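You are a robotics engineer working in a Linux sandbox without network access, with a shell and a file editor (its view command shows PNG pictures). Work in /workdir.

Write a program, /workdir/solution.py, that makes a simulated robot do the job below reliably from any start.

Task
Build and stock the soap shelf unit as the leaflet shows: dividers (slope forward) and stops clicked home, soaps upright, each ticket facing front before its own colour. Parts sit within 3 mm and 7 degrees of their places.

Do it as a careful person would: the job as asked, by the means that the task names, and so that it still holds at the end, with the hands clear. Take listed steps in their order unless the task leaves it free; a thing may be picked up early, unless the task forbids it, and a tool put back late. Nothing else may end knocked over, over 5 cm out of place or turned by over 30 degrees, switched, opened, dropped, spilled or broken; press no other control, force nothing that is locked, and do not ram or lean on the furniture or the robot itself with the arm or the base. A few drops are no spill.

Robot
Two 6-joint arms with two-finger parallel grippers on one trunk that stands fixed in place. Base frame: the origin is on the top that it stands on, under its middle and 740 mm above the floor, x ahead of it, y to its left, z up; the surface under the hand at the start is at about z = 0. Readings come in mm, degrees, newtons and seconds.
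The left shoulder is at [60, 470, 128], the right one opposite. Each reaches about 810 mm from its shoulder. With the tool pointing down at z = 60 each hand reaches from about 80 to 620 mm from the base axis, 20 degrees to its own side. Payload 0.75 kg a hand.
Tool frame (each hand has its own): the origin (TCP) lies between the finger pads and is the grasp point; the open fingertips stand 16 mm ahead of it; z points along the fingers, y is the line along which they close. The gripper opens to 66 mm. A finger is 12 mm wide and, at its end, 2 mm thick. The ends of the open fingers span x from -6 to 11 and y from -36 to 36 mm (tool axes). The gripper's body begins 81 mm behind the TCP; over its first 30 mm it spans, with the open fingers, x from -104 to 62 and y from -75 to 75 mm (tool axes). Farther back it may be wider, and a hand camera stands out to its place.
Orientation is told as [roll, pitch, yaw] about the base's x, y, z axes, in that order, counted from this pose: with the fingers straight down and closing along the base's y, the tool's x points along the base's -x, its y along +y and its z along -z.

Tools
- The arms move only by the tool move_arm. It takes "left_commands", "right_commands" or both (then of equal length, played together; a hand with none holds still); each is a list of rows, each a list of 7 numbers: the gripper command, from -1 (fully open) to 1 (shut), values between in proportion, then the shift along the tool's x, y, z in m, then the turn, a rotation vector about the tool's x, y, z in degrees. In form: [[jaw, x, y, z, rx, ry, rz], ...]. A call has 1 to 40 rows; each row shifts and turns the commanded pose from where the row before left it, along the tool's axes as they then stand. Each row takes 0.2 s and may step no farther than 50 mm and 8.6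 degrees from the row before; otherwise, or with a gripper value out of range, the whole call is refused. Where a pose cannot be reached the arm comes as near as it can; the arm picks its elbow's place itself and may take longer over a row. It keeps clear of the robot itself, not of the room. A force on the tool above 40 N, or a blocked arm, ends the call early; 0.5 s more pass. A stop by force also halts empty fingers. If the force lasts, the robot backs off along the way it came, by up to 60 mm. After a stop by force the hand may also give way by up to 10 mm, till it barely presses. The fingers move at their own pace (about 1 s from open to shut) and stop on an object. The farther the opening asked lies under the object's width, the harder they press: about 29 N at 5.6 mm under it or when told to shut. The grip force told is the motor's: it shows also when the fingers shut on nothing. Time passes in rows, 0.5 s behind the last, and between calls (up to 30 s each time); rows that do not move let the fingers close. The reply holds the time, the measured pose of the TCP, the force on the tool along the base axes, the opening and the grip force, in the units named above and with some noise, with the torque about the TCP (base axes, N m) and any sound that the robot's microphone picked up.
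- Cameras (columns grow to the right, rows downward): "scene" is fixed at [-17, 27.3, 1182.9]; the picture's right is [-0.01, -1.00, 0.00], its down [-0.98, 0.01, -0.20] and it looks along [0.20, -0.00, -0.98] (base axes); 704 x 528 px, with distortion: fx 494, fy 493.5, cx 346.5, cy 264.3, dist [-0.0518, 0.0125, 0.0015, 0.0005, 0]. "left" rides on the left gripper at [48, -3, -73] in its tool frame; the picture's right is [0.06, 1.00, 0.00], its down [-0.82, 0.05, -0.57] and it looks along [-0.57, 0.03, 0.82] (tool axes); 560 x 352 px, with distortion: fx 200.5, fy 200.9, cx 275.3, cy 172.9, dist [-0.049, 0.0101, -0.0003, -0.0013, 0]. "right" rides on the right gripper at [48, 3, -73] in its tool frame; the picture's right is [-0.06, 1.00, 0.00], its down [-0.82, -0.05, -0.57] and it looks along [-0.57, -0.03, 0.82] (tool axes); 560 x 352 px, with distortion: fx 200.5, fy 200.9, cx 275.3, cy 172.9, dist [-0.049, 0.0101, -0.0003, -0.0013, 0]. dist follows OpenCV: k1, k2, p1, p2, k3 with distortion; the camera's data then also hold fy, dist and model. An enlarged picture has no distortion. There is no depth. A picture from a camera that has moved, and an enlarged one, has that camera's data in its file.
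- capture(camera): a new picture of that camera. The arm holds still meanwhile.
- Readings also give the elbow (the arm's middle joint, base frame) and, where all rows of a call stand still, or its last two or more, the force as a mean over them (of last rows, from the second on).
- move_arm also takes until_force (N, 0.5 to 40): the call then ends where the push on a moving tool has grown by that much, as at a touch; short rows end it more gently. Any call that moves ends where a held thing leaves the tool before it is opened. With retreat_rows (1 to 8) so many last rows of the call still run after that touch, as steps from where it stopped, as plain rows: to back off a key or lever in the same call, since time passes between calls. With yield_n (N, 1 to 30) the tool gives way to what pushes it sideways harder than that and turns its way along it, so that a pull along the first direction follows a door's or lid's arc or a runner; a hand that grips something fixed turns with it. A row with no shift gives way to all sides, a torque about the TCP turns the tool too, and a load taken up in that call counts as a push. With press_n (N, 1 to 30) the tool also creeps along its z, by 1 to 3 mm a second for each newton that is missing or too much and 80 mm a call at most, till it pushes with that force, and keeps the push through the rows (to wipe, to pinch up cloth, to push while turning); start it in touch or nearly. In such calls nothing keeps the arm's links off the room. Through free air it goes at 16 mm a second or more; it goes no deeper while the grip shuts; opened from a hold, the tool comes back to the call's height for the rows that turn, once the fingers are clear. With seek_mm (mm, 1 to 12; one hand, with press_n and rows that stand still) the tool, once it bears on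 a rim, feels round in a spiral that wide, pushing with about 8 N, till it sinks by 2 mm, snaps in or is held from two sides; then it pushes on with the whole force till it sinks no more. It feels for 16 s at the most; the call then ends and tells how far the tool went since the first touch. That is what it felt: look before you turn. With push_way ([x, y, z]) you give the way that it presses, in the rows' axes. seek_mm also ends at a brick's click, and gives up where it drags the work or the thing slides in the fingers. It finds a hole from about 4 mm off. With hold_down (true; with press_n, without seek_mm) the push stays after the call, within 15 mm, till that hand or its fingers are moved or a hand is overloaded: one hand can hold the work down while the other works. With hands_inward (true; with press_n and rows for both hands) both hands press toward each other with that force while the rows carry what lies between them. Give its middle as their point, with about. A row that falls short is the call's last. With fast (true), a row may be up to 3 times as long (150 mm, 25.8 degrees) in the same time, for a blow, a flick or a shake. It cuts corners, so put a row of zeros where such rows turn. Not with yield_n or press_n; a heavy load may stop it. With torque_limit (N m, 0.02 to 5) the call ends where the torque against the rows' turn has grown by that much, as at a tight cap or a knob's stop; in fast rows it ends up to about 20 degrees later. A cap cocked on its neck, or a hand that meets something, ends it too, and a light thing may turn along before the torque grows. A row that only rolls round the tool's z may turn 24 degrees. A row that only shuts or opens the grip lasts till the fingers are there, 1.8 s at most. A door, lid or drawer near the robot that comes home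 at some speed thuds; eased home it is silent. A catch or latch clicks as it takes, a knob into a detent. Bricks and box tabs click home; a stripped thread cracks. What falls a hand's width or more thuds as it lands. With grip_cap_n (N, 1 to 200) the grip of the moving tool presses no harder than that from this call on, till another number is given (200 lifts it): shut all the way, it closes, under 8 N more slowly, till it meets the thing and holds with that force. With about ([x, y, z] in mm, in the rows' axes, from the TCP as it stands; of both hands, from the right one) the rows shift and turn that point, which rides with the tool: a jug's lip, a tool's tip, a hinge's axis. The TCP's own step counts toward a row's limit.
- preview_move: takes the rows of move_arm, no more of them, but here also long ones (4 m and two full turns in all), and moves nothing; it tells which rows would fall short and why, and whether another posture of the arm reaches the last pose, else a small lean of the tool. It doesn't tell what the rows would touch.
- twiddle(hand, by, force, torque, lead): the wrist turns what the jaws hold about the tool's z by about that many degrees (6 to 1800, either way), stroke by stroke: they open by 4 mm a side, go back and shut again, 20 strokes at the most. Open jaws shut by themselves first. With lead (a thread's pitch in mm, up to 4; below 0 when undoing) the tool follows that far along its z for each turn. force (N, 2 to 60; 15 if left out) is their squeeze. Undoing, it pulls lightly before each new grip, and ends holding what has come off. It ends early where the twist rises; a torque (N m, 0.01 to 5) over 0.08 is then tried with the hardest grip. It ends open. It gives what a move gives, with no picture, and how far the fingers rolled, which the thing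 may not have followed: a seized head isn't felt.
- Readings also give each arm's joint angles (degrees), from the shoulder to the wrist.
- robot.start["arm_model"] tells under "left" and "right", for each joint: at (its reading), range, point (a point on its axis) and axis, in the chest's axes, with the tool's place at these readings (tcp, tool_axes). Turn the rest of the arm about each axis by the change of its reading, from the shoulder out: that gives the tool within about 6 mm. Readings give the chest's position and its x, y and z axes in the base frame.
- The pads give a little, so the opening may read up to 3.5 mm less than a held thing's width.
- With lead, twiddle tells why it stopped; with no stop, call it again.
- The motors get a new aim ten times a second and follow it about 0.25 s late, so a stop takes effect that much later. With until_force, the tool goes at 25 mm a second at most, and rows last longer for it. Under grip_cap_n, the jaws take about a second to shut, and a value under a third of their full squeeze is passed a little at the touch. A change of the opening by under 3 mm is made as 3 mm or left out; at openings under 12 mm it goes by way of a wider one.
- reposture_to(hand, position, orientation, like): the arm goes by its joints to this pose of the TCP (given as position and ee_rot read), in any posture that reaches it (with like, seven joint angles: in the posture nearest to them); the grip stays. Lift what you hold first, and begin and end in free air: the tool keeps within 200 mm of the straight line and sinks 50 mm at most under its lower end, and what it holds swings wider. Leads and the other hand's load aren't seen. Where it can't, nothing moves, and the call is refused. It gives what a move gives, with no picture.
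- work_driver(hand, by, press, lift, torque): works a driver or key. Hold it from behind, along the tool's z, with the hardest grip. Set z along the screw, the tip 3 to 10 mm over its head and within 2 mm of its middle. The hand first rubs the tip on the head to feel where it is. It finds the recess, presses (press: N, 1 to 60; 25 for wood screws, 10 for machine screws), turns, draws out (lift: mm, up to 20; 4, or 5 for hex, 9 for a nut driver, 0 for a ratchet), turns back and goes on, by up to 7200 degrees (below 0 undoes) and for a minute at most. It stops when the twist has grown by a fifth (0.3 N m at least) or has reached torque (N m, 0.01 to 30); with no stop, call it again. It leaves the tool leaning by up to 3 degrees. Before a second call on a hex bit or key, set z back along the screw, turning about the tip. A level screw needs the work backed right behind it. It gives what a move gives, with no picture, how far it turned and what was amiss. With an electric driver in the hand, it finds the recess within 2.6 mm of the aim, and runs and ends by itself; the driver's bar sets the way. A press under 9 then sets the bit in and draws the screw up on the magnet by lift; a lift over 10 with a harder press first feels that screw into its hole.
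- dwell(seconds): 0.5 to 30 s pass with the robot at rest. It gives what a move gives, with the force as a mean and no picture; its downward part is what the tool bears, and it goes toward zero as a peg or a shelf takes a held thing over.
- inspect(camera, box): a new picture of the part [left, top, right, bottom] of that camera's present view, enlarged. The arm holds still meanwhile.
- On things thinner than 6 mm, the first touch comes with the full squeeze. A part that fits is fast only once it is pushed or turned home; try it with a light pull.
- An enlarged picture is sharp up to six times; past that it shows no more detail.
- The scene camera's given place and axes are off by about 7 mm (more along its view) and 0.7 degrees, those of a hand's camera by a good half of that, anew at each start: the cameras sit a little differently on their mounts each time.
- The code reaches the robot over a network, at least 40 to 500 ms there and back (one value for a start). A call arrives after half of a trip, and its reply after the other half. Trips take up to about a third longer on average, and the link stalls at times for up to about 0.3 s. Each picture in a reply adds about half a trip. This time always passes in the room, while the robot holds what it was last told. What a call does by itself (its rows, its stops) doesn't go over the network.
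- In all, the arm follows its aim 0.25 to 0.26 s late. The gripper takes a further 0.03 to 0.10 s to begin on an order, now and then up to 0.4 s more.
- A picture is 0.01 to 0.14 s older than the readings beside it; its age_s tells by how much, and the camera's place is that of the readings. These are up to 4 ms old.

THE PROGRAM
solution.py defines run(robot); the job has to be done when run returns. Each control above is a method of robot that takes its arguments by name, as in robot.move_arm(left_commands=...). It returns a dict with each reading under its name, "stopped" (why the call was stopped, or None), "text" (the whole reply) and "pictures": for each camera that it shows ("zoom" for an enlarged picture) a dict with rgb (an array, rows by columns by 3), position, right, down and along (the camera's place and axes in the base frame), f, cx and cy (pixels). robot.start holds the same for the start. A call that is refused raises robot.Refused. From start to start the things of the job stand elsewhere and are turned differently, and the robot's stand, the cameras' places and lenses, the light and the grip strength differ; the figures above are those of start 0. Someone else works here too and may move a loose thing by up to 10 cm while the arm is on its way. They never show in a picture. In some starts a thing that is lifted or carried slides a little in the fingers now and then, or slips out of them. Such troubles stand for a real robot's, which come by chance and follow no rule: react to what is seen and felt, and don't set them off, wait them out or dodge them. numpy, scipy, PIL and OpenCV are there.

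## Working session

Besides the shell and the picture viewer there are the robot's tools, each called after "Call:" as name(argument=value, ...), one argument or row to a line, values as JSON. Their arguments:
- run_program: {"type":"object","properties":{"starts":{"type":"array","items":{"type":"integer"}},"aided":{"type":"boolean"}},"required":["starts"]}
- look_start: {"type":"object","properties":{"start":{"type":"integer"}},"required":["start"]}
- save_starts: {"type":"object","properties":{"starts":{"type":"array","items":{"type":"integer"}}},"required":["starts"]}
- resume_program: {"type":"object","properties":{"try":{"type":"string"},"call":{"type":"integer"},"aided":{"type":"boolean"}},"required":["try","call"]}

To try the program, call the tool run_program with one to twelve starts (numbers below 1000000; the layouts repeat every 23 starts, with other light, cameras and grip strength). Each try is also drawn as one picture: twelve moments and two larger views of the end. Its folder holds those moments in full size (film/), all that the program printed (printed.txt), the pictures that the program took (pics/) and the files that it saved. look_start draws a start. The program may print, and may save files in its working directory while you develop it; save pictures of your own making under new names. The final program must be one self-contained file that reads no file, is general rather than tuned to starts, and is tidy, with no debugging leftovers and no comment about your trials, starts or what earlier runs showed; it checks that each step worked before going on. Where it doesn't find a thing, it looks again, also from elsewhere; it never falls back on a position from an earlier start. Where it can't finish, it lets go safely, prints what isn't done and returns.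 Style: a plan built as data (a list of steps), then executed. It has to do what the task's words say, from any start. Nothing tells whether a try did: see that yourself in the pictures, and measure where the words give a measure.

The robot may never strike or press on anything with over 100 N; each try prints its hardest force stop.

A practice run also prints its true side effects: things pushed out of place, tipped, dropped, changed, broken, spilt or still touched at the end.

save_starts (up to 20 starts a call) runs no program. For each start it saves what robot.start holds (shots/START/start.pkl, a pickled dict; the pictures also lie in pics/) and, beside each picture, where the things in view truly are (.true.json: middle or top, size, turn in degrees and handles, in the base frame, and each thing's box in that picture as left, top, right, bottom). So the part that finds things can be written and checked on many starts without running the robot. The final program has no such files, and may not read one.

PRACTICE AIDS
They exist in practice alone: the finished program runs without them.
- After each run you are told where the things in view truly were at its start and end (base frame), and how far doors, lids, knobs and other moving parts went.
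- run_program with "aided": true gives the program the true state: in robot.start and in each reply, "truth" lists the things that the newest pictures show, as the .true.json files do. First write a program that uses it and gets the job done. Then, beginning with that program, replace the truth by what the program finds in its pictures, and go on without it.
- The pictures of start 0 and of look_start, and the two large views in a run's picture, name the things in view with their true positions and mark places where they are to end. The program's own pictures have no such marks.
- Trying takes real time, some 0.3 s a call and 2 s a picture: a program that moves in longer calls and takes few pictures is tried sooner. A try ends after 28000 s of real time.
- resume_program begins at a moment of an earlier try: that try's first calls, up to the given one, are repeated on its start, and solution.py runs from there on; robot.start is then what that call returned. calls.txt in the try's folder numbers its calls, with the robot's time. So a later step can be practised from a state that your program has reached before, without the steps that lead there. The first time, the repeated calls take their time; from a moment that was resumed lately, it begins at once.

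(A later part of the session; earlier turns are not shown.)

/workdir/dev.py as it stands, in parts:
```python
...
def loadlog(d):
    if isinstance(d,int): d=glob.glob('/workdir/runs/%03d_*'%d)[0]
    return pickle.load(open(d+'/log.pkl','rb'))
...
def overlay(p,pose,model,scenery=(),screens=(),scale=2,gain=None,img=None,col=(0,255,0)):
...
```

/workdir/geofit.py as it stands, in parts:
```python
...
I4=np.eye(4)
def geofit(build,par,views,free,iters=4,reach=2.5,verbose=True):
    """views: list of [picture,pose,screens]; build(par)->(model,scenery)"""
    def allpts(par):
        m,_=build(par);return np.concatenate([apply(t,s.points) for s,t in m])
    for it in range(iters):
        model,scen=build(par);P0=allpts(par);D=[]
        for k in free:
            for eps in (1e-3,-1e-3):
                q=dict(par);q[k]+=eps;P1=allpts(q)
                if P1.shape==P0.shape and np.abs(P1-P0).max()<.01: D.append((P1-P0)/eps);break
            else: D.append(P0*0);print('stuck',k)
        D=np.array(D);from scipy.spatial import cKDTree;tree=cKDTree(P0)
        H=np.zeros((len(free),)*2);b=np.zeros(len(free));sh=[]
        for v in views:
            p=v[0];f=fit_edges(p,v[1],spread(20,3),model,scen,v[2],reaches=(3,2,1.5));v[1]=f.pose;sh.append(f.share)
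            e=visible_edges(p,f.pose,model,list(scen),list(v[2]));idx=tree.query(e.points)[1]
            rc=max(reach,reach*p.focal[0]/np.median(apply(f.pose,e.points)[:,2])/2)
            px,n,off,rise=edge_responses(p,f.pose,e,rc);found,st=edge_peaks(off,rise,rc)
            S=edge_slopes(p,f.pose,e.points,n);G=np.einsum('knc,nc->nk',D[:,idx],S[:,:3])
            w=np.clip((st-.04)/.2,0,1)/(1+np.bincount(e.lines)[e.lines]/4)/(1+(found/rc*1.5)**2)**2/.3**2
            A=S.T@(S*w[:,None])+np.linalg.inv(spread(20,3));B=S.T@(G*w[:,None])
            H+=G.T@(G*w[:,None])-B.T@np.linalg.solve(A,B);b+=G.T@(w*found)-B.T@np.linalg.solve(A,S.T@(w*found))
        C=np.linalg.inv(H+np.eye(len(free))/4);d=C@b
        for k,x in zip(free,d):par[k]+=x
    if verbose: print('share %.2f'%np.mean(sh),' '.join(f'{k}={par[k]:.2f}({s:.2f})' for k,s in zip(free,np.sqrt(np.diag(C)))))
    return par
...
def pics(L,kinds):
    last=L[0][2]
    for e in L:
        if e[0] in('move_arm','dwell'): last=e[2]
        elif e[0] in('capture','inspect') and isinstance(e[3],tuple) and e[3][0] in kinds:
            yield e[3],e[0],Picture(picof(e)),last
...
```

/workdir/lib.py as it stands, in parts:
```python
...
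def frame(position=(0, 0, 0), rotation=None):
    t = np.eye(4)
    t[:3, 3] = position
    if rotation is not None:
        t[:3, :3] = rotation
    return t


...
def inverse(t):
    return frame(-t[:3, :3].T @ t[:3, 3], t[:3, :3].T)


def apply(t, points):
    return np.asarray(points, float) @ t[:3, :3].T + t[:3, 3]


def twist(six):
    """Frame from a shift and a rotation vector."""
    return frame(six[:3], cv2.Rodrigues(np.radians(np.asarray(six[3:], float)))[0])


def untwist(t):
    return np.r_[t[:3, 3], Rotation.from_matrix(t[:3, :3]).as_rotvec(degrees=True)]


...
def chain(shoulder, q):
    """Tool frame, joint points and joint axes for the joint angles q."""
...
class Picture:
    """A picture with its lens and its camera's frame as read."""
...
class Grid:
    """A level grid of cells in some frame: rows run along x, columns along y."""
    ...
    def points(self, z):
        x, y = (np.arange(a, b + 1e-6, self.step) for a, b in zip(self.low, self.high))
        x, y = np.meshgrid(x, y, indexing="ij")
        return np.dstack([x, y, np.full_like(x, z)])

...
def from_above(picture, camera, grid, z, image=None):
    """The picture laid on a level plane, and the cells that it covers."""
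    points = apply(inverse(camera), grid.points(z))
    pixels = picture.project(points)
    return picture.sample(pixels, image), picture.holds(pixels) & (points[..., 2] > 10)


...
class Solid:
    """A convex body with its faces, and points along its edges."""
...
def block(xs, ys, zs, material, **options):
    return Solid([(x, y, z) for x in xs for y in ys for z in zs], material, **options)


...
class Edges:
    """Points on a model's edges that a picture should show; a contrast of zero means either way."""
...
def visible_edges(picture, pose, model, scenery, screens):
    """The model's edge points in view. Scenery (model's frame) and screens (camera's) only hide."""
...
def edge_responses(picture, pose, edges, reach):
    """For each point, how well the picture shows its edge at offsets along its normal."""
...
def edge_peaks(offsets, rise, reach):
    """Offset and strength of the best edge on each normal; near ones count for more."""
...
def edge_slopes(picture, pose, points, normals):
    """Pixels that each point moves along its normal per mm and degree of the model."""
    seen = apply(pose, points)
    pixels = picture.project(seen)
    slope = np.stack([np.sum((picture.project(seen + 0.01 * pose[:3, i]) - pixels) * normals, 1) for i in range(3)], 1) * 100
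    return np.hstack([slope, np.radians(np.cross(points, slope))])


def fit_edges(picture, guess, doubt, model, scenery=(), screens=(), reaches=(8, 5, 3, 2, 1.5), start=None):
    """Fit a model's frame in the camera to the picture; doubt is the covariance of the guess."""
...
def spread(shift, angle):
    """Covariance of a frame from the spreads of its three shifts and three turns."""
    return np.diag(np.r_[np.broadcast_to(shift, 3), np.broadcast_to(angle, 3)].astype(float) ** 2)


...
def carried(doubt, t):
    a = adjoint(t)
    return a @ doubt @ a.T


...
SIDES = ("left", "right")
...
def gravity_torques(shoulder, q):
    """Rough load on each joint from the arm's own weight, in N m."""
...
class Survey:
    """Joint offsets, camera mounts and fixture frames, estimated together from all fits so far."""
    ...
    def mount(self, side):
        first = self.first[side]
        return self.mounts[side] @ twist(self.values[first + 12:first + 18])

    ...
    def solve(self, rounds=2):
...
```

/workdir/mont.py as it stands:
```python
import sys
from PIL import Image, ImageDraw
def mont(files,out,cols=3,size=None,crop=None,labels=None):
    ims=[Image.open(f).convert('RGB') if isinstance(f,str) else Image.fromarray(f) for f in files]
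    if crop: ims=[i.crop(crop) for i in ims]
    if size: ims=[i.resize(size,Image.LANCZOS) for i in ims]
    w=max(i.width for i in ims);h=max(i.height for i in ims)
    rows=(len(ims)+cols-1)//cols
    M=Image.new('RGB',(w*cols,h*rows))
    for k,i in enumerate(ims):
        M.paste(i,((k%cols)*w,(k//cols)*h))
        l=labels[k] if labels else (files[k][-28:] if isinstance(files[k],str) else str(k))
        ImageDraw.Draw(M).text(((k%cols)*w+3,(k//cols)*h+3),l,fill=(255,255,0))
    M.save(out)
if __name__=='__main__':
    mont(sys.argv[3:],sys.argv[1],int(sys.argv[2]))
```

View /workdir/m1.png

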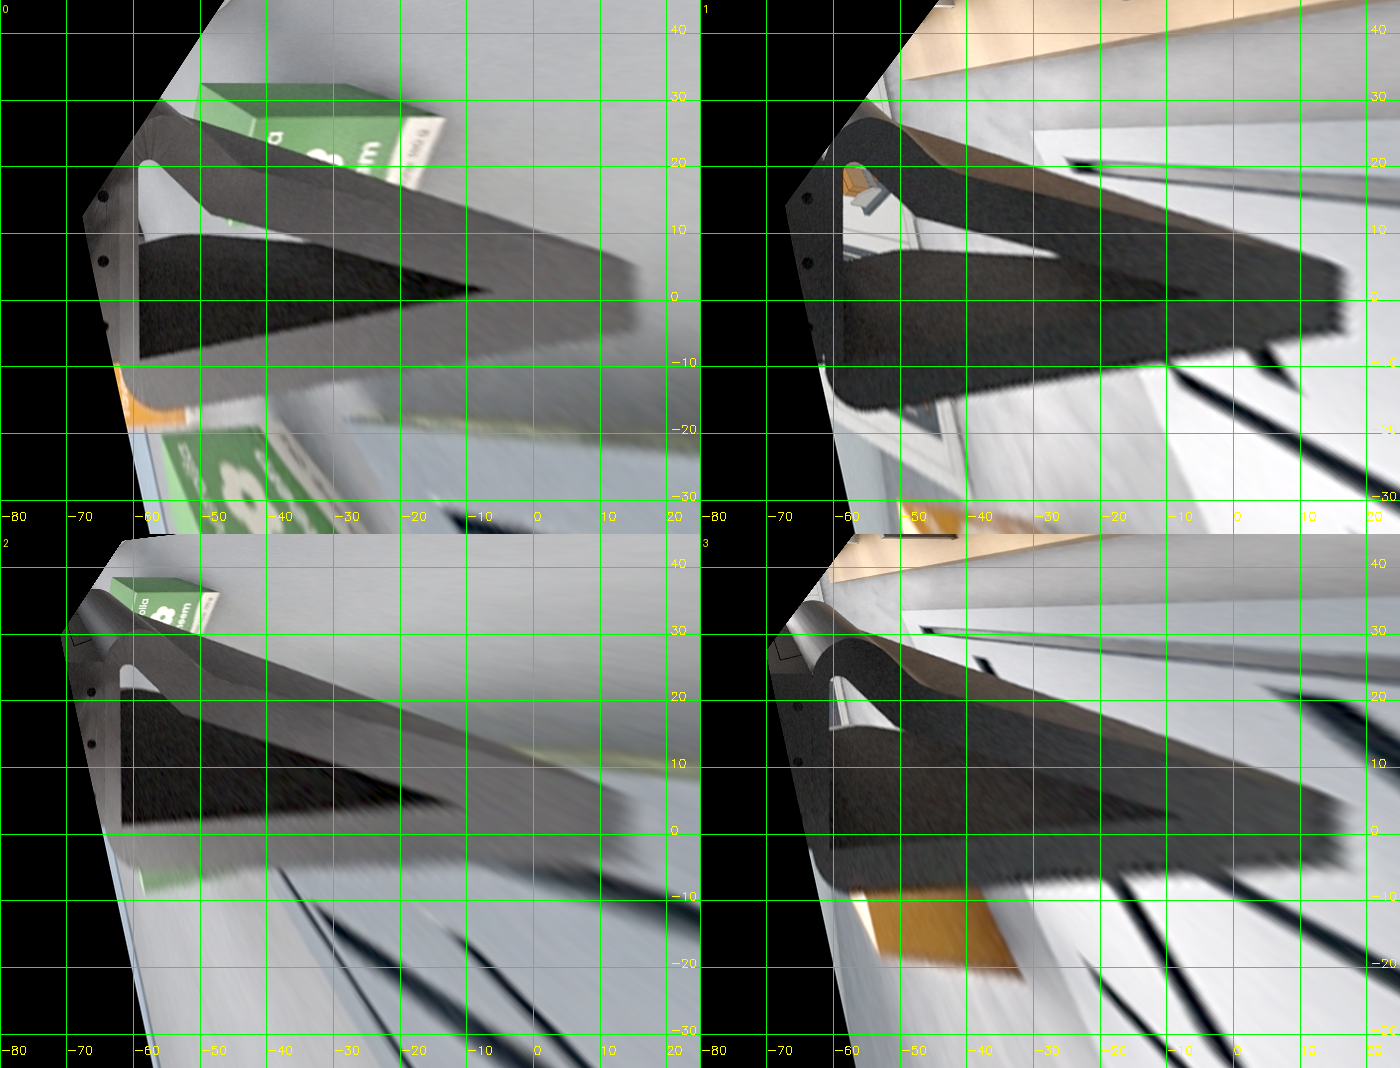

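```bash
cd /workdir; cat > /tmp/f2.py <<'E'
import sys; sys.path.insert(0,'/workdir')
from geofit import *
import lib
from scipy.spatial import cKDTree
def fbuild(p,w):
    s=Solid([(p['xt']+x,y,16) for x in(-p['hw'],p['hw']) for y in(0,p['t'])]+[(p['xt']+x,y,-24) for x in(p['x0'],p['x1']) for y in(p['y0'],p['y1'])],'black',spacing=1.0)
    return [(s,frame((0,w/2,0))),(s,frame((0,-w/2,0),np.diag([1.,-1,1])))]
BACK=[(block((-900,900),(-900,900),(300,350),'table',edges=False),I4)]
if __name__=='__main__':
    L=loadlog(5);V=list(pics(L,('jaw',)));M=pickle.load(open('/tmp/M5.pkl','rb'))
    par=dict(xt=0,hw=5,t=2,x0=-20,x1=12,y0=4.2,y1=25)
    ims=[]
    for tag,k,p,r in V:
        ims.append(overlay(p,inverse(M),fbuild(par,r['left_gripper_width']),BACK,scale=1.5,gain=2))
    mont(ims,'/workdir/m1.png',2)
E
python3 /tmp/f2.py
```

```text
(no output)
```

View /workdir/m1.png

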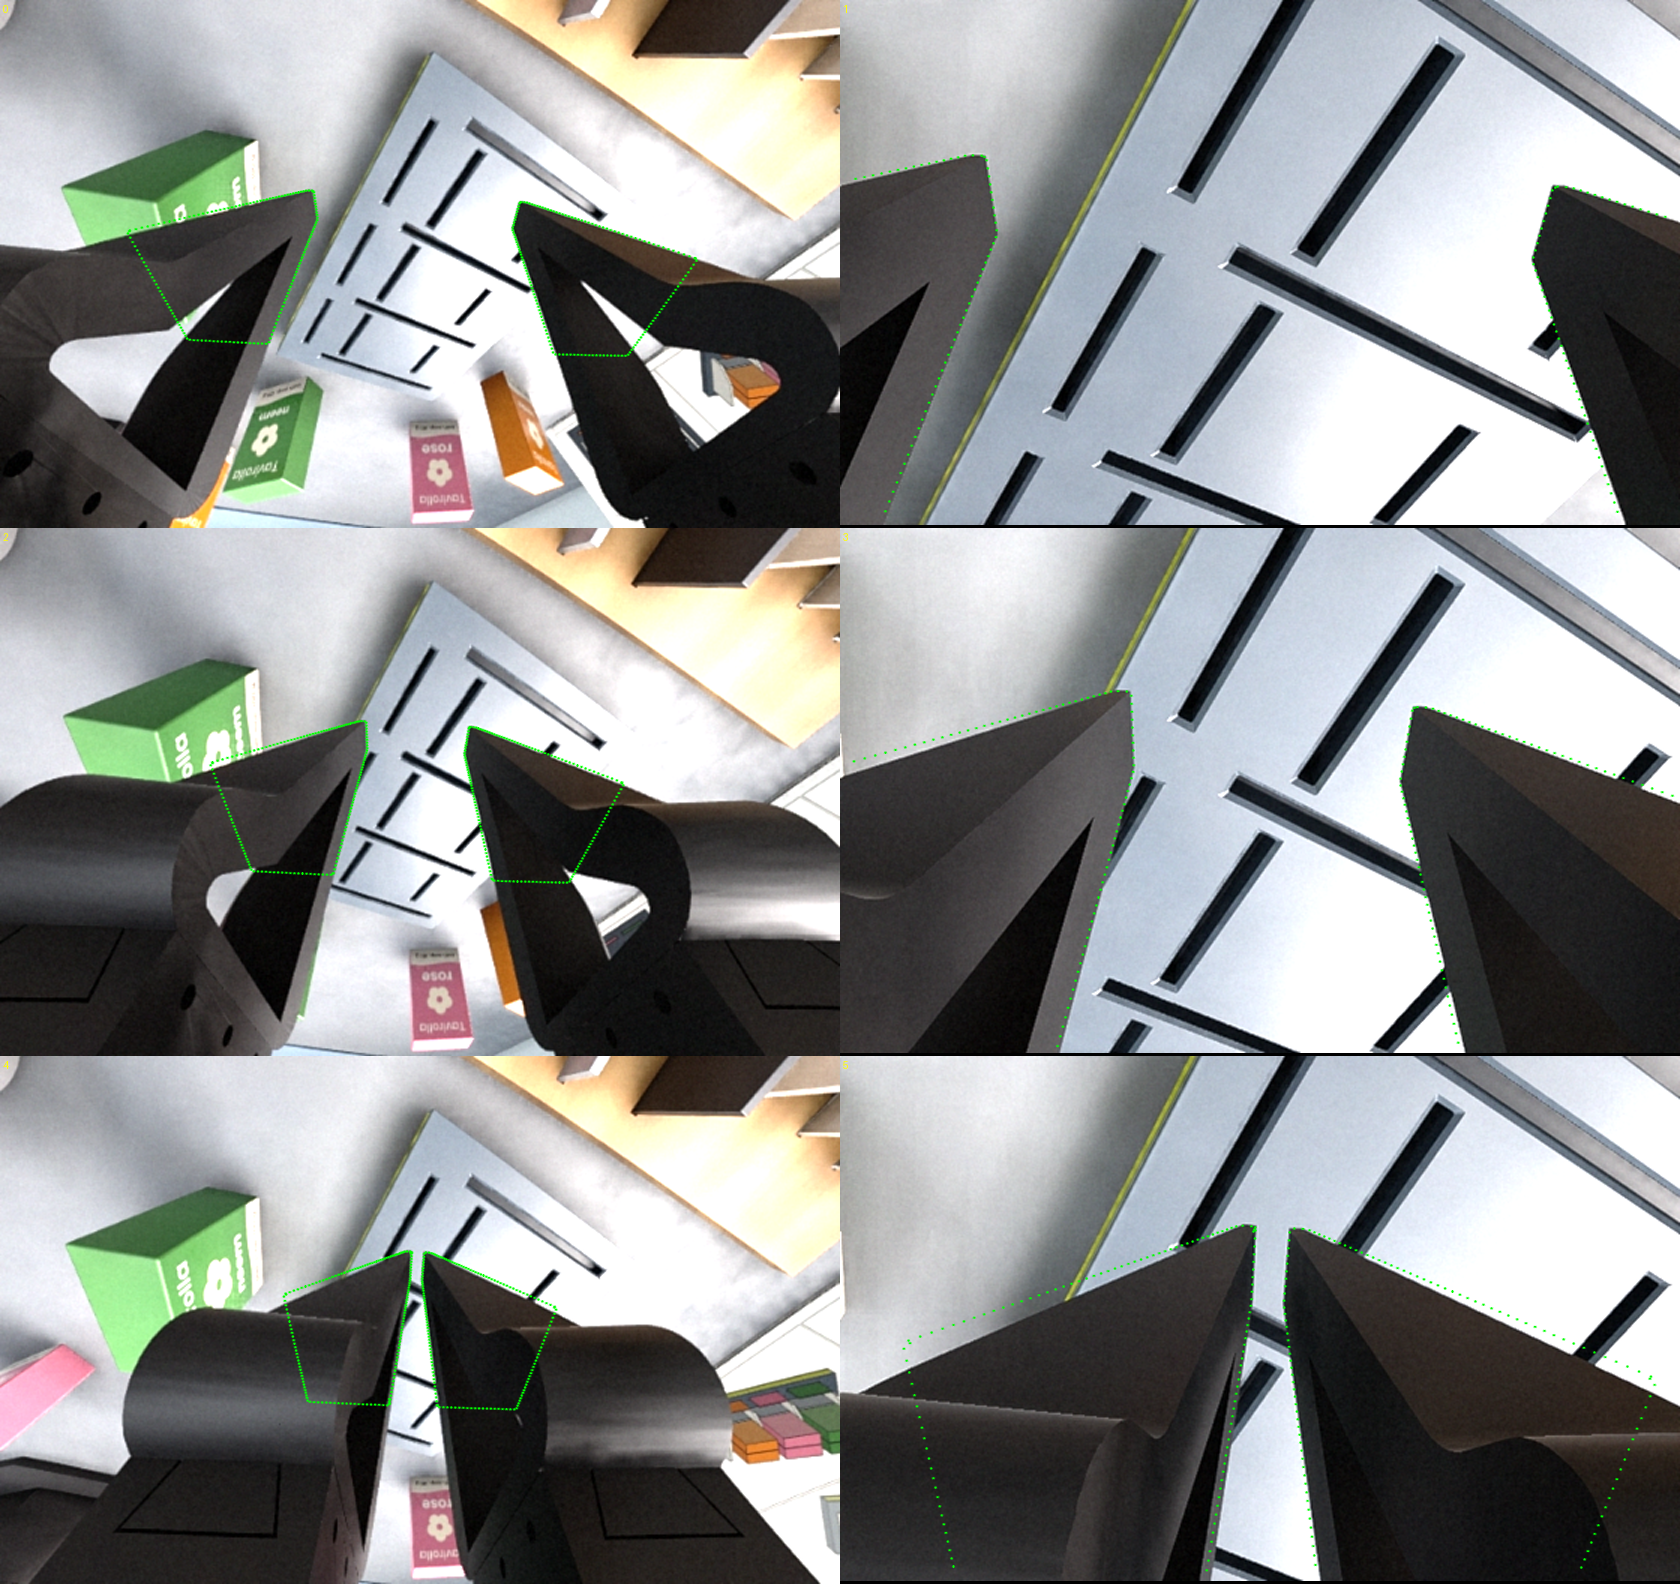

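```bash
cd /workdir; cat > /tmp/f3.py <<'E'
import sys; sys.path.insert(0,'/workdir');sys.path.insert(0,'/tmp')
from f2 import *
def edges_of(p,pose,par,w):
    m=fbuild(par,w);e=visible_edges(p,pose,m,BACK,[]);k=e.points[:,2]>-22
    return Edges(e.points[k],e.ways[k],e.lines[k],e.contrast[k]),m
def allpts(m): return np.concatenate([apply(t,s.points) for s,t in m])
def jointfit(groups,par,free,iters=6):
    for it in range(iters):
        n=len(free);H=np.eye(n)/9;b=np.zeros(n);keep=[]
        for g in groups:
            A=np.linalg.inv(spread(5,.4));off=untwist(inverse(g['prior'])@g['pose']);a=-A@off;B=np.zeros((6,n));Hg=np.zeros((n,n));bg=np.zeros(n)
            for p,w in g['views']:
                e,m=edges_of(p,g['pose'],par,w);P0=allpts(m);idx=cKDTree(P0).query(e.points)[1];D=[]
                for k in free:
                    for eps in(1e-3,-1e-3):
                        q=dict(par);q[k]+=eps;P1=allpts(fbuild(q,w))
                        if P1.shape==P0.shape and abs(P1-P0).max()<.01:D.append((P1-P0)/eps);break
                    else: D.append(P0*0)
                D=np.array(D);rc=(10,7,5,3,2,2,2,2)[it]*p.focal[0]/400+1
                px,nn,off,rise=edge_responses(p,g['pose'],e,rc);found,st=edge_peaks(off,rise,rc)
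                S=edge_slopes(p,g['pose'],e.points,nn);G=np.einsum('knc,nc->nk',D[:,idx],S[:,:3])
                wt=np.clip((st-.04)/.2,0,1)/(1+np.bincount(e.lines)[e.lines]/4)/(1+(found/rc*1.5)**2)**2/.2**2
                A+=S.T@(S*wt[:,None]);B+=S.T@(G*wt[:,None]);a+=S.T@(wt*found);Hg+=G.T@(G*wt[:,None]);bg+=G.T@(wt*found)
                g['rms']=np.sqrt(np.sum(wt*found**2)/wt.sum())
            H+=Hg-B.T@np.linalg.solve(A,B);b+=bg-B.T@np.linalg.solve(A,a);keep.append((A,B,a))
        C=np.linalg.inv(H);d=C@b
        for k,x in zip(free,d):par[k]+=x
        for g,(A,B,a) in zip(groups,keep): g['pose']=g['pose']@twist(np.linalg.solve(A,a-B@d))
    print(' '.join(f'{k}={par[k]:.2f}({s:.2f})' for k,s in zip(free,np.sqrt(np.diag(C)))))
L=loadlog(5);V=list(pics(L,('jaw',)));M=pickle.load(open('/tmp/M5.pkl','rb'))
par=dict(xt=0,hw=5,t=2,x0=-20,x1=12,y0=4.2,y1=25)
g=dict(prior=inverse(M),pose=inverse(M),views=[(p,r['left_gripper_width']) for _,_,p,r in V])
jointfit([g],par,['hw','t','x0','x1','y0','y1'],8);print(g['rms'],inverse(g['pose'])[:3,3])
out=[]
for n in range(20):
    s=pickle.load(open(f'shots/{n}/start.pkl','rb'));S=Survey(s)
    for h in SIDES:
        p=Picture(s['pictures'][h]);m=fbuild(par,66);M0=S.mount(h)
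        best=None
        for dx in(-4,0,4,8):
            f=fit_edges(p,inverse(M0)@frame((4,0,0)),carried(spread(5,.4),M0),m,BACK,reaches=(14,10,6,4,3,2,1.5,1.5),start=inverse(M0)@frame((dx,0,0)))
            if best is None or f.share>best.share:best=f
        d=untwist(M0@best.pose);out.append(np.r_[d,M0[:3,3],best.share]);print(n,h,out[-1])
out=np.array(out);print(np.median(out[::2],0),np.median(out[1::2],0),out.std(0))
E
python3 /tmp/f3.py
```

```text
hw=5.07(0.02) t=1.43(0.05) x0=-18.85(0.29) x1=13.20(0.25) y0=3.90(0.03) y1=19.52(0.18)
0.46671216141618854 [ 43.8   -4.49 -73.39]
0 left [  4.05  -1.23   4.33  -0.02   0.23   0.45  47.47  -2.41 -72.81   0.71]
0 right [  6.42  -1.28  -2.85  -0.16   0.03   0.32  48.51   2.7  -73.48   0.68]
1 left [  7.32   3.85  -3.99  -0.04   0.23  -0.07  47.91  -2.59 -73.19   0.7 ]
1 right [  0.68  -0.4    6.12  -0.09   0.13  -0.08  47.74   2.53 -73.06   0.69]
2 left [  5.37   2.03  -2.4   -0.04   0.11   0.1   47.61  -2.51 -73.11   0.7 ]
2 right [  3.93   1.43  -1.58  -0.24   0.35   0.16  48.04   2.83 -73.32   0.69]
3 left [  5.73  -0.22   2.92  -0.09   0.41   0.13  47.84  -2.51 -73.02   0.67]
3 right [  7.38  -3.75  -0.5    0.12   0.43  -0.24  48.07   2.5  -73.81   0.63]
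4 left [  4.27   0.57   0.66   0.38   0.3   -0.3   47.41  -3.24 -73.2    0.68]
4 right [  9.88   2.19   0.5   -0.01   0.43  -0.13  48.64   3.43 -73.32   0.67]
5 left [  5.97   0.71   4.15   0.05   0.3   -0.19  47.58  -2.79 -72.87   0.7 ]
5 right [  1.72  -3.88   1.83   0.25   0.25  -0.18  48.2    2.67 -73.3    0.72]
6 left [  1.43  -3.41   0.2    0.09   0.38   0.21  47.41  -3.19 -73.09   0.72]
6 right [  9.93   2.32  -2.09  -0.34   0.09   0.3   47.58   3.71 -73.59   0.71]
7 left [  3.73  -1.46  -1.26   0.13   0.2   -0.18  48.2   -3.15 -73.     0.7 ]
7 right [  1.83  -2.89   3.99   0.05   0.46  -0.06  47.23   2.39 -73.72   0.68]
8 left [  7.05  -2.7   -1.57   0.24   0.42  -0.07  47.74  -3.02 -73.     0.68]
8 right [  4.84   3.08  -1.02   0.07  -0.22  -0.12  47.28   3.21 -73.59   0.76]
9 left [  2.57   1.15   2.15   0.44   0.41  -0.15  47.77  -2.59 -73.12   0.68]
9 right [  0.05  -0.75   3.06   0.09   0.28   0.05  48.2    2.7  -73.3    0.7 ]
10 left [  5.16   2.61  -2.3   -0.38   0.31   0.45  47.31  -3.04 -73.08   0.71]
10 right [  5.29   1.34  -0.19   0.05   0.51  -0.14  47.99   3.43 -73.59   0.72]
11 left [  8.04  -3.01  -4.52  -0.19   0.4    0.39  47.89  -2.91 -73.17   0.7 ]
11 right [  7.89  -2.15  -7.61   0.01   0.56   0.25  47.16   2.89 -73.54   0.79]
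12 left [  0.33  -1.86   1.45  -0.17   0.34   0.37  47.64  -2.64 -73.02   0.67]
12 right [  6.5   -2.72   7.59  -0.55   0.19   0.63  48.58   3.07 -73.67   0.5 ]
13 left [ -0.41   0.45  -2.74  -0.41   0.49   0.63  47.51  -2.71 -73.11   0.74]
13 right [  4.28  -3.7   -2.02  -0.01   0.28  -0.13  47.71   3.2  -73.49   0.69]
14 left [  2.58   0.42  -2.31   0.4    0.15  -0.25  47.5   -2.92 -73.     0.67]
14 right [  0.    -2.51   2.09  -0.06   0.2    0.27  47.61   3.3  -73.29   0.71]
15 left [  3.06   3.89   3.8    0.12  -0.03  -0.39  47.74  -2.91 -72.91   0.67]
15 right [  0.93   1.25  -6.53  -0.1    0.29  -0.36  47.41   2.93 -73.61   0.78]
16 left [  5.99  -1.51   1.45   0.03   0.26   0.14  47.91  -3.24 -72.71   0.77]
16 right [ -1.51   4.42   3.8   -0.02   0.18  -0.37  47.33   3.09 -73.33   0.76]
17 left [ -5.33  -3.76   0.73   0.5    0.35  -0.35  47.38  -2.24 -73.28   0.73]
17 right [  1.51   1.27   2.35  -0.18   0.32  -0.    48.28   3.04 -73.48   0.69]
18 left [  3.96   3.96   3.23   0.23   0.    -0.17  48.04  -2.66 -73.01   0.7 ]
18 right [  6.45   2.15   1.98   0.4   -0.27  -0.37  47.44   2.31 -73.42   0.63]
19 left [  1.53   4.18   0.79   0.42  -0.03  -0.4   47.46  -2.72 -73.05   0.76]
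19 right [  0.67  -5.84   3.38   0.07   0.48  -0.06  48.54   2.72 -73.31   0.71]
[  4.01   0.43   0.69   0.07   0.3   -0.07  47.63  -2.75 -73.04   0.7 ] [  4.11  -0.57   1.17  -0.01   0.28  -0.07  47.87   2.91 -73.48   0.7 ] [3.21 2.66 3.25 0.24 0.19 0.28 0.39 2.88 0.26 0.05]
```

```bash
cd /workdir; cat > /tmp/k1.py <<'E'
import sys; sys.path.insert(0,'/workdir')
from dev import *; from lib import *
L=loadlog(5);sh=np.array([60,470,128.]);R=[]
for e in L:
    if e[0]=='move_arm' and 'left_commands' in e[1]:
        r=e[2];q=r['q'];u=r['u'];T,P,A=chain(sh,q)
        J=np.vstack([np.cross(A,(T[:3,3]-P)/1000).T,A.T])
        tau=J.T@np.r_[r['left_ft_force'],r['left_ft_torque']]
        R.append((u-q,tau,gravity_torques(sh,q),q,e[3],u))
d=np.array([r[0] for r in R]);t=np.array([r[1] for r in R]);g=np.array([r[2] for r in R])
for j in range(6):
    X=np.c_[d[:,j],g[:,j],np.ones(len(d))]
    c=np.linalg.lstsq(X,t[:,j],rcond=None)[0];print(j,c.round(3),'res',(X@c-t[:,j]).std().round(3),'tau std',t[:,j].std().round(3),'d std',d[:,j].std().round(3))
for k in list(range(0,12))+list(range(len(R)-38,len(R),2)):
    print(k,R[k][3].round(0),'dq',(R[k][3]-R[k-1][3]).round(1),'lead',R[k][0],'tau',R[k][1],'g',R[k][2][1:5])
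E
python3 /tmp/k1.py
```

```text
0 [-0.53  0.    0.05] res 0.253 tau std 0.267 d std 0.16
1 [-1.06 -0.07  0.33] res 1.234 tau std 1.458 d std 0.743
2 [ -3.46   6.21 -23.16] res 2.122 tau std 2.54 d std 0.384
3 [-0.08  2.05  0.01] res 0.132 tau std 0.135 d std 0.268
4 [ -2.19 -14.93  -0.77] res 1.311 tau std 1.441 d std 0.272
5 [-0.06  0.    0.  ] res 0.032 tau std 0.036 d std 0.262
0 [ 13. -21. 107.  -1.  94.   3.] dq [ 0.6 -0.  -0.1  0.   0.1  0.4] lead [-0.75 -0.73  0.12  0.77 -0.03 -0.99] tau [ 0.01 -0.16 -2.44  0.03 -1.03 -0.03] g [ 2.79  3.87  0.01 -0.01]
1 [-62.  25.  60.   0.  95.  -2.] dq [-74.8  45.3 -46.9   0.9   1.1  -5. ] lead [-0.12  0.11  0.22 -0.1  -0.44 -0.13] tau [ 0.49  0.6   3.05  0.16  2.38 -0.  ] g [ 7.73  3.87 -0.   -0.  ]
2 [-65.  38.  55.   0.  88.  24.] dq [-3.  13.6 -5.8  0.2 -7.5 26.5] lead [-0.14  0.15  0.12 -0.3  -0.69  0.38] tau [ 0.53  1.98  5.19  0.16  4.13 -0.02] g [ 8.89  3.88 -0.   -0.  ]
3 [-66.  32.  69.   0.  81. -66.] dq [ -0.8  -6.5  14.4   0.   -6.6 -90.4] lead [ 0.04 -1.85  0.5  -0.33 -0.36  0.09] tau [ 0.52 -0.62 -4.7   0.21 -3.51  0.02] g [ 8.29  3.8  -0.   -0.02]
4 [-72.  18.  92.  11.  53. -32.] dq [ -5.6 -13.1  23.   11.  -27.6  33.7] lead [-0.08 -1.67  0.51 -0.22 -0.31  0.33] tau [-0.23  0.08 -4.02  0.05 -2.58 -0.1 ] g [ 7.11  3.83 -0.1   0.18]
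5 [-64.  33.  71.   0.  76.  26.] dq [  7.5  14.7 -20.9 -11.   22.3  58.2] lead [ 0.21  0.2   0.04 -0.37 -0.29  0.3 ] tau [ 0.41  1.21  4.64  0.23  3.08 -0.04] g [ 8.39  3.76 -0.   -0.  ]
6 [-70.  29.  74.   0.  79. -10.] dq [ -6.2  -4.6   3.   -0.    2.9 -36.1] lead [ 0.01 -1.95  0.6  -0.37 -0.04 -0.02] tau [ 0.02 -0.52 -4.4   0.1  -3.37  0.07] g [ 8.    3.77 -0.   -0.02]
7 [-70.  28.  74.   0.  79. -10.] dq [-0.  -0.1  0.1 -0.   0.  -0. ] lead [ 0.02 -1.86  0.53 -0.37 -0.05 -0.01] tau [ 0.2  -0.1  -3.42  0.16 -2.76  0.03] g [ 8.    3.77 -0.   -0.02]
8 [-70.  28.  74.   0.  79. -10.] dq [ 0.  -0.1  0.1 -0.1 -0.   0.1] lead [-0.01 -1.76  0.42 -0.27 -0.03 -0.16] tau [-0.19  0.17 -2.98 -0.09 -2.51 -0.01] g [ 7.99  3.77 -0.   -0.02]
9 [-71.  28.  76.   1.  78. -10.] dq [-0.3 -0.2  1.3  0.4 -0.5 -0.2] lead [ 0.26 -1.56 -0.91 -0.66  0.42  0.09] tau [-0.07  1.31 -1.38  0.07 -1.58  0.05] g [ 7.94  3.75 -0.01 -0.02]
10 [-71.  28.  76.   1.  78. -10.] dq [ 0.  -0.1 -0.  -0.1  0.1  0. ] lead [ 0.34 -1.37 -0.77 -0.46  0.41  0.15] tau [-0.52  3.06  2.57 -0.19  0.37  0.04] g [ 7.94  3.75 -0.01 -0.02]
11 [-70.  28.  75.   1.  79. -10.] dq [ 0.2  0.1 -0.3 -0.   0.3  0.1] lead [ 0.26 -1.33 -0.39 -0.34  0.19  0.16] tau [-0.06  0.87 -1.63  0.01 -1.62 -0.04] g [ 7.95  3.75 -0.01 -0.03]
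72 [-71.  27.  65.   0.  90. -10.] dq [-0.1  0.  -9.3  0.2 10.9  0. ] lead [ 0.09 -1.59  0.35 -0.23 -0.33 -0.02] tau [-0.08  2.47  2.77  0.05  0.88  0.04] g [ 7.98  3.85 -0.   -0.03]
74 [-43.  10.  94.  -0.  77.  41.] dq [ 0.1 -0.   0.1  0.  -0.   0. ] lead [-0.1  -1.01 -0.3   0.07  0.31 -0.01] tau [-0.26  0.38 -2.76 -0.09 -2.16 -0.06] g [ 6.15  3.76  0.   -0.01]
76 [-46.  10.  94.  -0.  78.  38.] dq [-3.9 -0.  -0.3 -0.   0.4 -3.7] lead [-0.25 -0.44 -0.71  0.07  0.09 -0.36] tau [0.42 2.16 2.87 0.28 0.66 0.04] g [ 6.15  3.76  0.   -0.01]
78 [-47.  11.  93.  -0.  78.  38.] dq [-0.1 -0.7 -5.3  0.   8.4 -0.1] lead [-0.15 -1.13 -0.62  0.08  0.04 -0.26] tau [ 0.11  2.66  1.92  0.1  -0.26  0.03] g [ 6.21  3.75  0.   -0.02]
80 [-45.   9. 102.  -0.  68. -51.] dq [ 0.   1.1  5.6  0.  -8.6  0. ] lead [-0.02  0.34  1.07  0.06 -0.55 -0.35] tau [ 0.05 -2.07 -2.1   0.15 -0.23  0.06] g [5.94 3.64 0.   0.01]
82 [-50.   3. 102.  -0.  76. -56.] dq [-5.4 -4.9  5.3  0.1 -1.  -5.6] lead [-0.15 -1.24  0.67  0.03 -0.29 -0.26] tau [ 0.33 -0.14 -3.8   0.22 -2.3   0.03] g [ 5.37  3.74  0.   -0.01]
84 [-51.   3. 103.  -0.  75. -56.] dq [-0.1 -1.2 -5.2 -0.   8.7 -0.1] lead [ 0.13 -1.15 -0.35  0.06  0.15  0.01] tau [-0.01  2.23  2.08  0.02 -0.07  0.02] g [ 5.33  3.71  0.   -0.02]
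86 [-52.   8. 105.  -0.  67.  32.] dq [-0.2  3.4  5.8 -0.  -9.7 -0. ] lead [ 0.07  0.52  0.61  0.01 -0.55  0.17] tau [-0.08 -1.44 -1.78 -0.09 -0.26 -0.03] g [5.73 3.59 0.   0.01]
88 [-58.   2. 103.   0.  76.  26.] dq [-5.9 -4.1  4.   0.  -0.5 -5.7] lead [-0.17 -1.17  0.56 -0.03 -0.6  -0.35] tau [ 0.25  0.25 -3.68  0.07 -2.38  0.01] g [ 5.25  3.73 -0.   -0.01]
90 [-58.   2. 105.   0.  75.  26.] dq [-0.1 -1.8 -5.6 -0.   9.5 -0. ] lead [-0.05 -0.86 -0.69 -0.03  0.13 -0.24] tau [ 0.57  2.64  1.85  0.21 -0.45  0.01] g [ 5.2   3.71 -0.   -0.02]
92 [-58.   3. 111.   0.  65. -19.] dq [  0.1   1.8   6.2   0.1 -10.   -0. ] lead [-0.13  0.94  0.16 -0.08 -0.28 -0.4 ] tau [ 0.06 -1.76 -1.76  0.1  -0.02 -0.01] g [ 5.24  3.56 -0.    0.01]
94 [-60.  -3. 109.   0.  74. 104.] dq [ -1.6  -4.8   5.    0.1  -1.1 122.5] lead [-0.13 -0.84  0.3  -0.15 -0.05  0.41] tau [ 0.34 -0.23 -3.32  0.09 -2.13 -0.04] g [ 4.66  3.72 -0.   -0.01]
96 [-60.  -3. 111.   0.  74. 104.] dq [-0.1 -1.9 -5.1 -0.   9.1  0.3] lead [ 0.07 -0.63 -1.01 -0.22  0.35  0.33] tau [ 0.19  2.09  1.97  0.11 -0.17 -0.03] g [ 4.61  3.69 -0.   -0.02]
98 [-49.   5. 107.   0.  67. 116.] dq [ 0.   2.8  5.3  0.  -8.6  0. ] lead [ 0.01  0.88  0.28 -0.06 -0.36 -0.06] tau [-0.62 -1.68 -1.82 -0.23 -0.18  0.01] g [ 5.5   3.6  -0.    0.01]
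100 [ -51.    7.   95.   -0.   77. -116.] dq [  -2.4    2.6   -6.    -0.1    1.7 -231.8] lead [-0.14  0.6  -0.33  0.   -0.04 -0.74] tau [0.02 1.27 4.2  0.13 2.06 0.06] g [5.89 3.79 0.   0.  ]
102 [ -51.    9.   96.   -0.   77. -117.] dq [-0.1 -0.8 -5.2 -0.1  8.3 -0. ] lead [ 0.04 -1.23 -0.72  0.06  0.29 -0.06] tau [ 0.35  2.26  1.76  0.08 -0.18  0.01] g [ 6.03  3.73  0.   -0.02]
104 [-40.  20.  86.  -0.  74.  44.] dq [ 0.   2.1  5.6  0.  -8.1  0. ] lead [ 0.08  0.22  1.12  0.14 -0.92  0.04] tau [-0.17 -1.85 -1.92 -0.11 -0.34 -0.02] g [7.19 3.74 0.   0.01]
106 [-40.  20.  80.  -0.  82. -15.] dq [  0.   -0.4  -0.    0.1  -0.1 -59.9] lead [-0.02 -1.47  0.15  0.11 -0.21 -0.24] tau [-0.13  0.46 -2.27 -0.15 -2.    0.03] g [ 7.21  3.81  0.   -0.02]
108 [-40.  20.  80.  -0.  82. -15.] dq [ 0.   0.1 -5.8  0.   8.2  0.1] lead [-0.04 -1.75  0.03  0.09 -0.12 -0.36] tau [-0.07  2.7   2.29 -0.07  0.18  0.02] g [ 7.23  3.8   0.   -0.02]
```

```bash
cd /workdir; cat > /tmp/k2.py <<'E'
import sys; sys.path.insert(0,'/workdir')
from dev import *; from lib import *
L=loadlog(5);q0=None
for e in L:
    if e[0]=='move_arm' and e[3] in('steps','dither'):
        r=e[2];q=r['q'];u=r['u']
        if q0 is None:q0=u
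        print(e[3][0],r['time'],'u',(u-q0)[:6] if e[3]=='dither' else round((u-q0)[0],1),'q',q-q0,'F',r['left_ft_force'])
E
python3 /tmp/k2.py | head -64
```

```text
s 35.2 u 0.0 q [-0.26  1.56  0.91  0.66 -0.42 -0.09] F [3.0, -8.5, -2.9]
s 36.0 u 0.1 q [-0.24  1.47  0.87  0.56 -0.31 -0.05] F [-2.1, 2.9, -6.7]
s 36.9 u 0.2 q [-0.06  1.53  0.59  0.54  0.01  0.04] F [2.8, -8.4, -2.1]
s 37.7 u 0.3 q [-0.1   1.52  0.56  0.84  0.11  0.04] F [-1.0, 1.5, -4.1]
s 38.5 u 0.4 q [0.12 1.45 0.65 0.81 0.28 0.17] F [-2.0, 4.0, -4.9]
s 39.4 u 0.5 q [0.29 1.42 0.65 0.8  0.41 0.35] F [-1.2, 2.5, -4.0]
s 40.2 u 0.6 q [0.37 1.46 0.54 0.81 0.47 0.43] F [4.3, -12.0, 1.9]
s 41.0 u 0.7 q [0.39 1.45 0.65 1.21 0.45 0.37] F [3.1, -10.7, 1.2]
s 41.8 u 0.8 q [0.62 1.4  0.72 1.18 0.62 0.6 ] F [1.3, -4.4, -0.4]
s 42.7 u 0.9 q [0.7  1.44 0.73 1.27 0.68 0.67] F [1.0, -3.4, 0.8]
s 43.5 u 1.0 q [0.72 1.47 1.   1.32 0.7  0.69] F [3.3, -7.7, 2.1]
s 44.3 u 1.1 q [0.74 1.45 1.04 1.42 0.68 0.68] F [1.7, -6.1, 2.2]
s 45.2 u 1.2 q [1.03 1.38 1.07 1.39 1.02 0.9 ] F [-1.1, 0.5, 0.3]
s 46.0 u 1.3 q [1.07 1.37 1.16 1.54 1.26 0.91] F [-1.9, 5.6, -0.9]
s 46.8 u 1.4 q [1.22 1.43 1.15 1.53 1.31 0.97] F [2.2, -6.8, 4.5]
s 47.6 u 1.5 q [1.25 1.45 1.17 1.75 1.3  1.26] F [1.7, -3.4, 2.6]
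s 48.5 u 1.6 q [1.38 1.4  1.53 1.91 1.3  1.36] F [0.9, -3.7, 2.6]
s 49.3 u 1.5 q [1.41 1.46 1.49 1.91 1.39 1.5 ] F [-1.5, 5.5, 0.7]
s 50.1 u 1.4 q [1.32 1.45 1.48 1.98 1.51 1.4 ] F [-1.9, 8.5, -1.1]
s 50.9 u 1.3 q [1.31 1.41 1.54 1.79 1.37 1.32] F [-3.6, 8.7, -1.9]
s 51.8 u 1.2 q [1.08 1.43 1.48 1.81 1.22 1.18] F [-1.1, 3.0, -0.2]
s 52.6 u 1.1 q [0.99 1.51 1.32 1.81 1.3  1.09] F [-3.3, 8.4, -3.6]
s 53.4 u 1.0 q [0.97 1.51 1.32 1.62 1.17 1.09] F [-2.0, 6.7, -2.4]
s 54.3 u 0.9 q [0.97 1.51 1.09 1.34 1.16 1.04] F [-3.7, 8.9, -4.1]
s 55.1 u 0.8 q [0.89 1.48 0.98 1.06 1.15 1.11] F [-0.7, 2.8, -1.1]
s 55.9 u 0.7 q [0.75 1.47 0.91 1.1  0.94 0.96] F [0.2, 0.0, -1.2]
s 56.8 u 0.6 q [0.58 1.43 0.97 1.11 0.82 0.89] F [-1.0, 4.6, -3.2]
s 57.6 u 0.5 q [0.46 1.48 0.7  1.1  0.96 0.37] F [-2.2, 7.5, -4.1]
s 58.4 u 0.4 q [0.35 1.47 0.61 0.79 0.49 0.4 ] F [1.7, -4.0, -1.1]
s 59.2 u 0.3 q [0.29 1.49 0.52 0.68 0.55 0.37] F [-1.8, 5.4, -5.2]
s 60.1 u 0.2 q [0.15 1.39 0.38 0.74 0.49 0.32] F [-0.8, 2.9, -3.9]
s 61.1 u 0.1 q [0.12 1.43 0.24 0.43 0.53 0.34] F [-0.1, 0.8, -3.7]
s 61.9 u 0.0 q [-0.1   1.39  0.06  0.5   0.37  0.11] F [-2.1, 4.9, -5.7]
s 62.8 u -0.1 q [-0.14  1.4   0.    0.47 -0.    0.07] F [3.5, -9.0, -0.2]
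s 63.6 u -0.2 q [-0.22  1.35  0.    0.47  0.04  0.09] F [0.1, 2.0, -6.5]
s 64.4 u -0.3 q [-0.45  1.37 -0.27  0.49  0.1  -0.55] F [-0.5, 3.0, -5.4]
s 65.2 u -0.4 q [-0.48  1.32 -0.27  0.41  0.05 -0.56] F [-0.3, 1.7, -5.3]
s 66.1 u -0.2 q [-0.37  1.25 -0.26  0.13 -0.05 -0.39] F [2.7, -7.0, -1.9]
s 66.9 u 0.0 q [-0.25  1.27 -0.19  0.33 -0.1  -0.42] F [2.7, -9.1, -1.1]
s 67.7 u 0.2 q [-0.06  1.25 -0.17  0.41  0.11  0.16] F [3.1, -10.0, 1.5]
s 68.6 u 0.4 q [ 0.21  1.24 -0.17  0.66  0.47  0.38] F [1.4, -5.5, 0.0]
s 69.4 u 0.6 q [0.3  1.19 0.08 1.01 0.63 0.41] F [1.8, -3.9, 0.0]
s 70.2 u 0.8 q [0.66 1.19 0.42 1.07 0.59 0.76] F [2.0, -7.8, 2.4]
s 71.0 u 1.0 q [0.77 1.25 0.35 1.31 1.04 0.84] F [0.5, -4.3, 1.6]
s 71.9 u 1.2 q [0.93 1.16 0.73 1.45 1.18 0.88] F [-0.6, -0.6, 0.8]
s 72.7 u 1.4 q [1.06 1.17 1.09 1.67 1.35 0.88] F [0.6, -4.8, 4.6]
s 73.5 u 1.6 q [1.39 1.18 1.31 1.76 1.33 1.2 ] F [0.6, -3.2, 3.9]
d 76.2 u [ 0.05 -0.05  0.26  0.04 -0.21  0.14] q [-0.21  1.19  0.12  0.58  0.01 -0.02] F [2.8, -5.5, -1.7]
d 78.6 u [ 0.52  0.38 -0.28 -0.51 -0.25  0.02] q [ 0.44  1.13 -0.45 -0.13  0.01  0.06] F [-1.5, 6.1, -4.5]
d 81.0 u [-0.93 -0.09 -0.5  -0.29 -0.22 -0.13] q [-0.92  1.09 -0.49  0.13 -0.17 -0.24] F [2.5, -6.7, -0.3]
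d 83.5 u [ 0.16  0.42 -0.05  0.55 -0.27  0.14] q [-0.08  1.02 -0.17  0.85 -0.39 -0.05] F [2.2, -7.2, 1.8]
d 85.9 u [ 0.36  0.04 -0.3  -0.37 -0.18  0.09] q [ 0.19  1.01 -0.45  0.11 -0.03 -0.03] F [-1.1, 2.8, -2.9]
d 88.3 u [-0.4  -0.08 -0.06  0.22  0.09  0.14] q [-0.48  0.98 -0.08  0.62  0.23 -0.  ] F [0.5, 1.8, -3.3]
d 90.7 u [-0.26 -0.05  0.31  0.6  -0.5   0.61] q [-0.51  0.99 -0.06  1.02 -0.25  0.48] F [1.4, -5.5, 0.0]
d 93.2 u [ 0.54  0.31  0.11 -0.13  0.58  0.78] q [ 0.36  0.94 -0.09  0.25  0.71  0.72] F [0.9, -3.5, 0.9]
d 95.6 u [ 0.72  0.53  0.14 -0.48 -0.    0.26] q [ 0.67  1.01 -0.25 -0.15  0.64  0.3 ] F [-2.5, 7.8, -1.6]
d 98.0 u [-0.52  0.16  0.17  0.28 -0.47 -0.26] q [-0.59  1.    0.05  0.61 -0.43 -0.31] F [2.9, -8.4, 1.0]
d 100.5 u [-0.17 -0.47  0.7  -0.2   0.13 -0.1 ] q [-0.28  0.86  0.47  0.24  0.14 -0.32] F [5.2, -15.1, 0.7]
d 103.1 u [ 0.63  0.53  0.25 -0.88  0.02  0.27] q [ 0.53  0.83  0.21 -0.52  0.09  0.24] F [-1.6, 6.5, -3.2]
d 105.5 u [ 0.4  -0.25  0.73 -0.53 -0.26  0.37] q [ 0.29  0.82  0.63 -0.15 -0.06  0.42] F [-0.6, 1.8, -3.7]
d 108.1 u [ 0.02  0.8   0.08 -0.25 -0.15 -0.44] q [-0.15  0.85 -0.01  0.13  0.1  -0.58] F [-1.9, 5.6, 0.1]
d 110.5 u [-0.51  0.25  0.23  0.52 -0.3   0.68] q [-0.61  0.79  0.35  0.77 -0.2   0.43] F [-1.5, 4.9, -2.2]
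d 112.9 u [-0.11  0.63 -0.17 -0.29  0.1   0.41] q [-0.25  0.79 -0.01  0.14  0.16  0.42] F [-2.2, 5.1, -2.3]
d 114.2 u [-0.25 -0.79 -8.99  0.14 10.72  0.45] q [-0.34  0.8  -9.35  0.38 11.05  0.47] F [-2.1, 5.7, -6.0]
```

```bash
cd /workdir; cat > /tmp/s1.py <<'E'
import sys; sys.path.insert(0,'/workdir')
from dev import *; from lib import *
ims=[]
for n in range(20):
    s=pickle.load(open(f'shots/{n}/start.pkl','rb'));p=Picture(s['pictures']['scene'])
    im,ok=from_above(p,p.pose,Grid((-50,-620),(620,620),2.6),30,p.rgb)
    im=im[::-1,::-1].astype(float);ims.append(np.clip(im*120/np.median(im),0,255).astype(np.uint8))
mont(ims,'/workdir/m1.png',4)
E
python3 /tmp/s1.py
```

```text
(no output)
```

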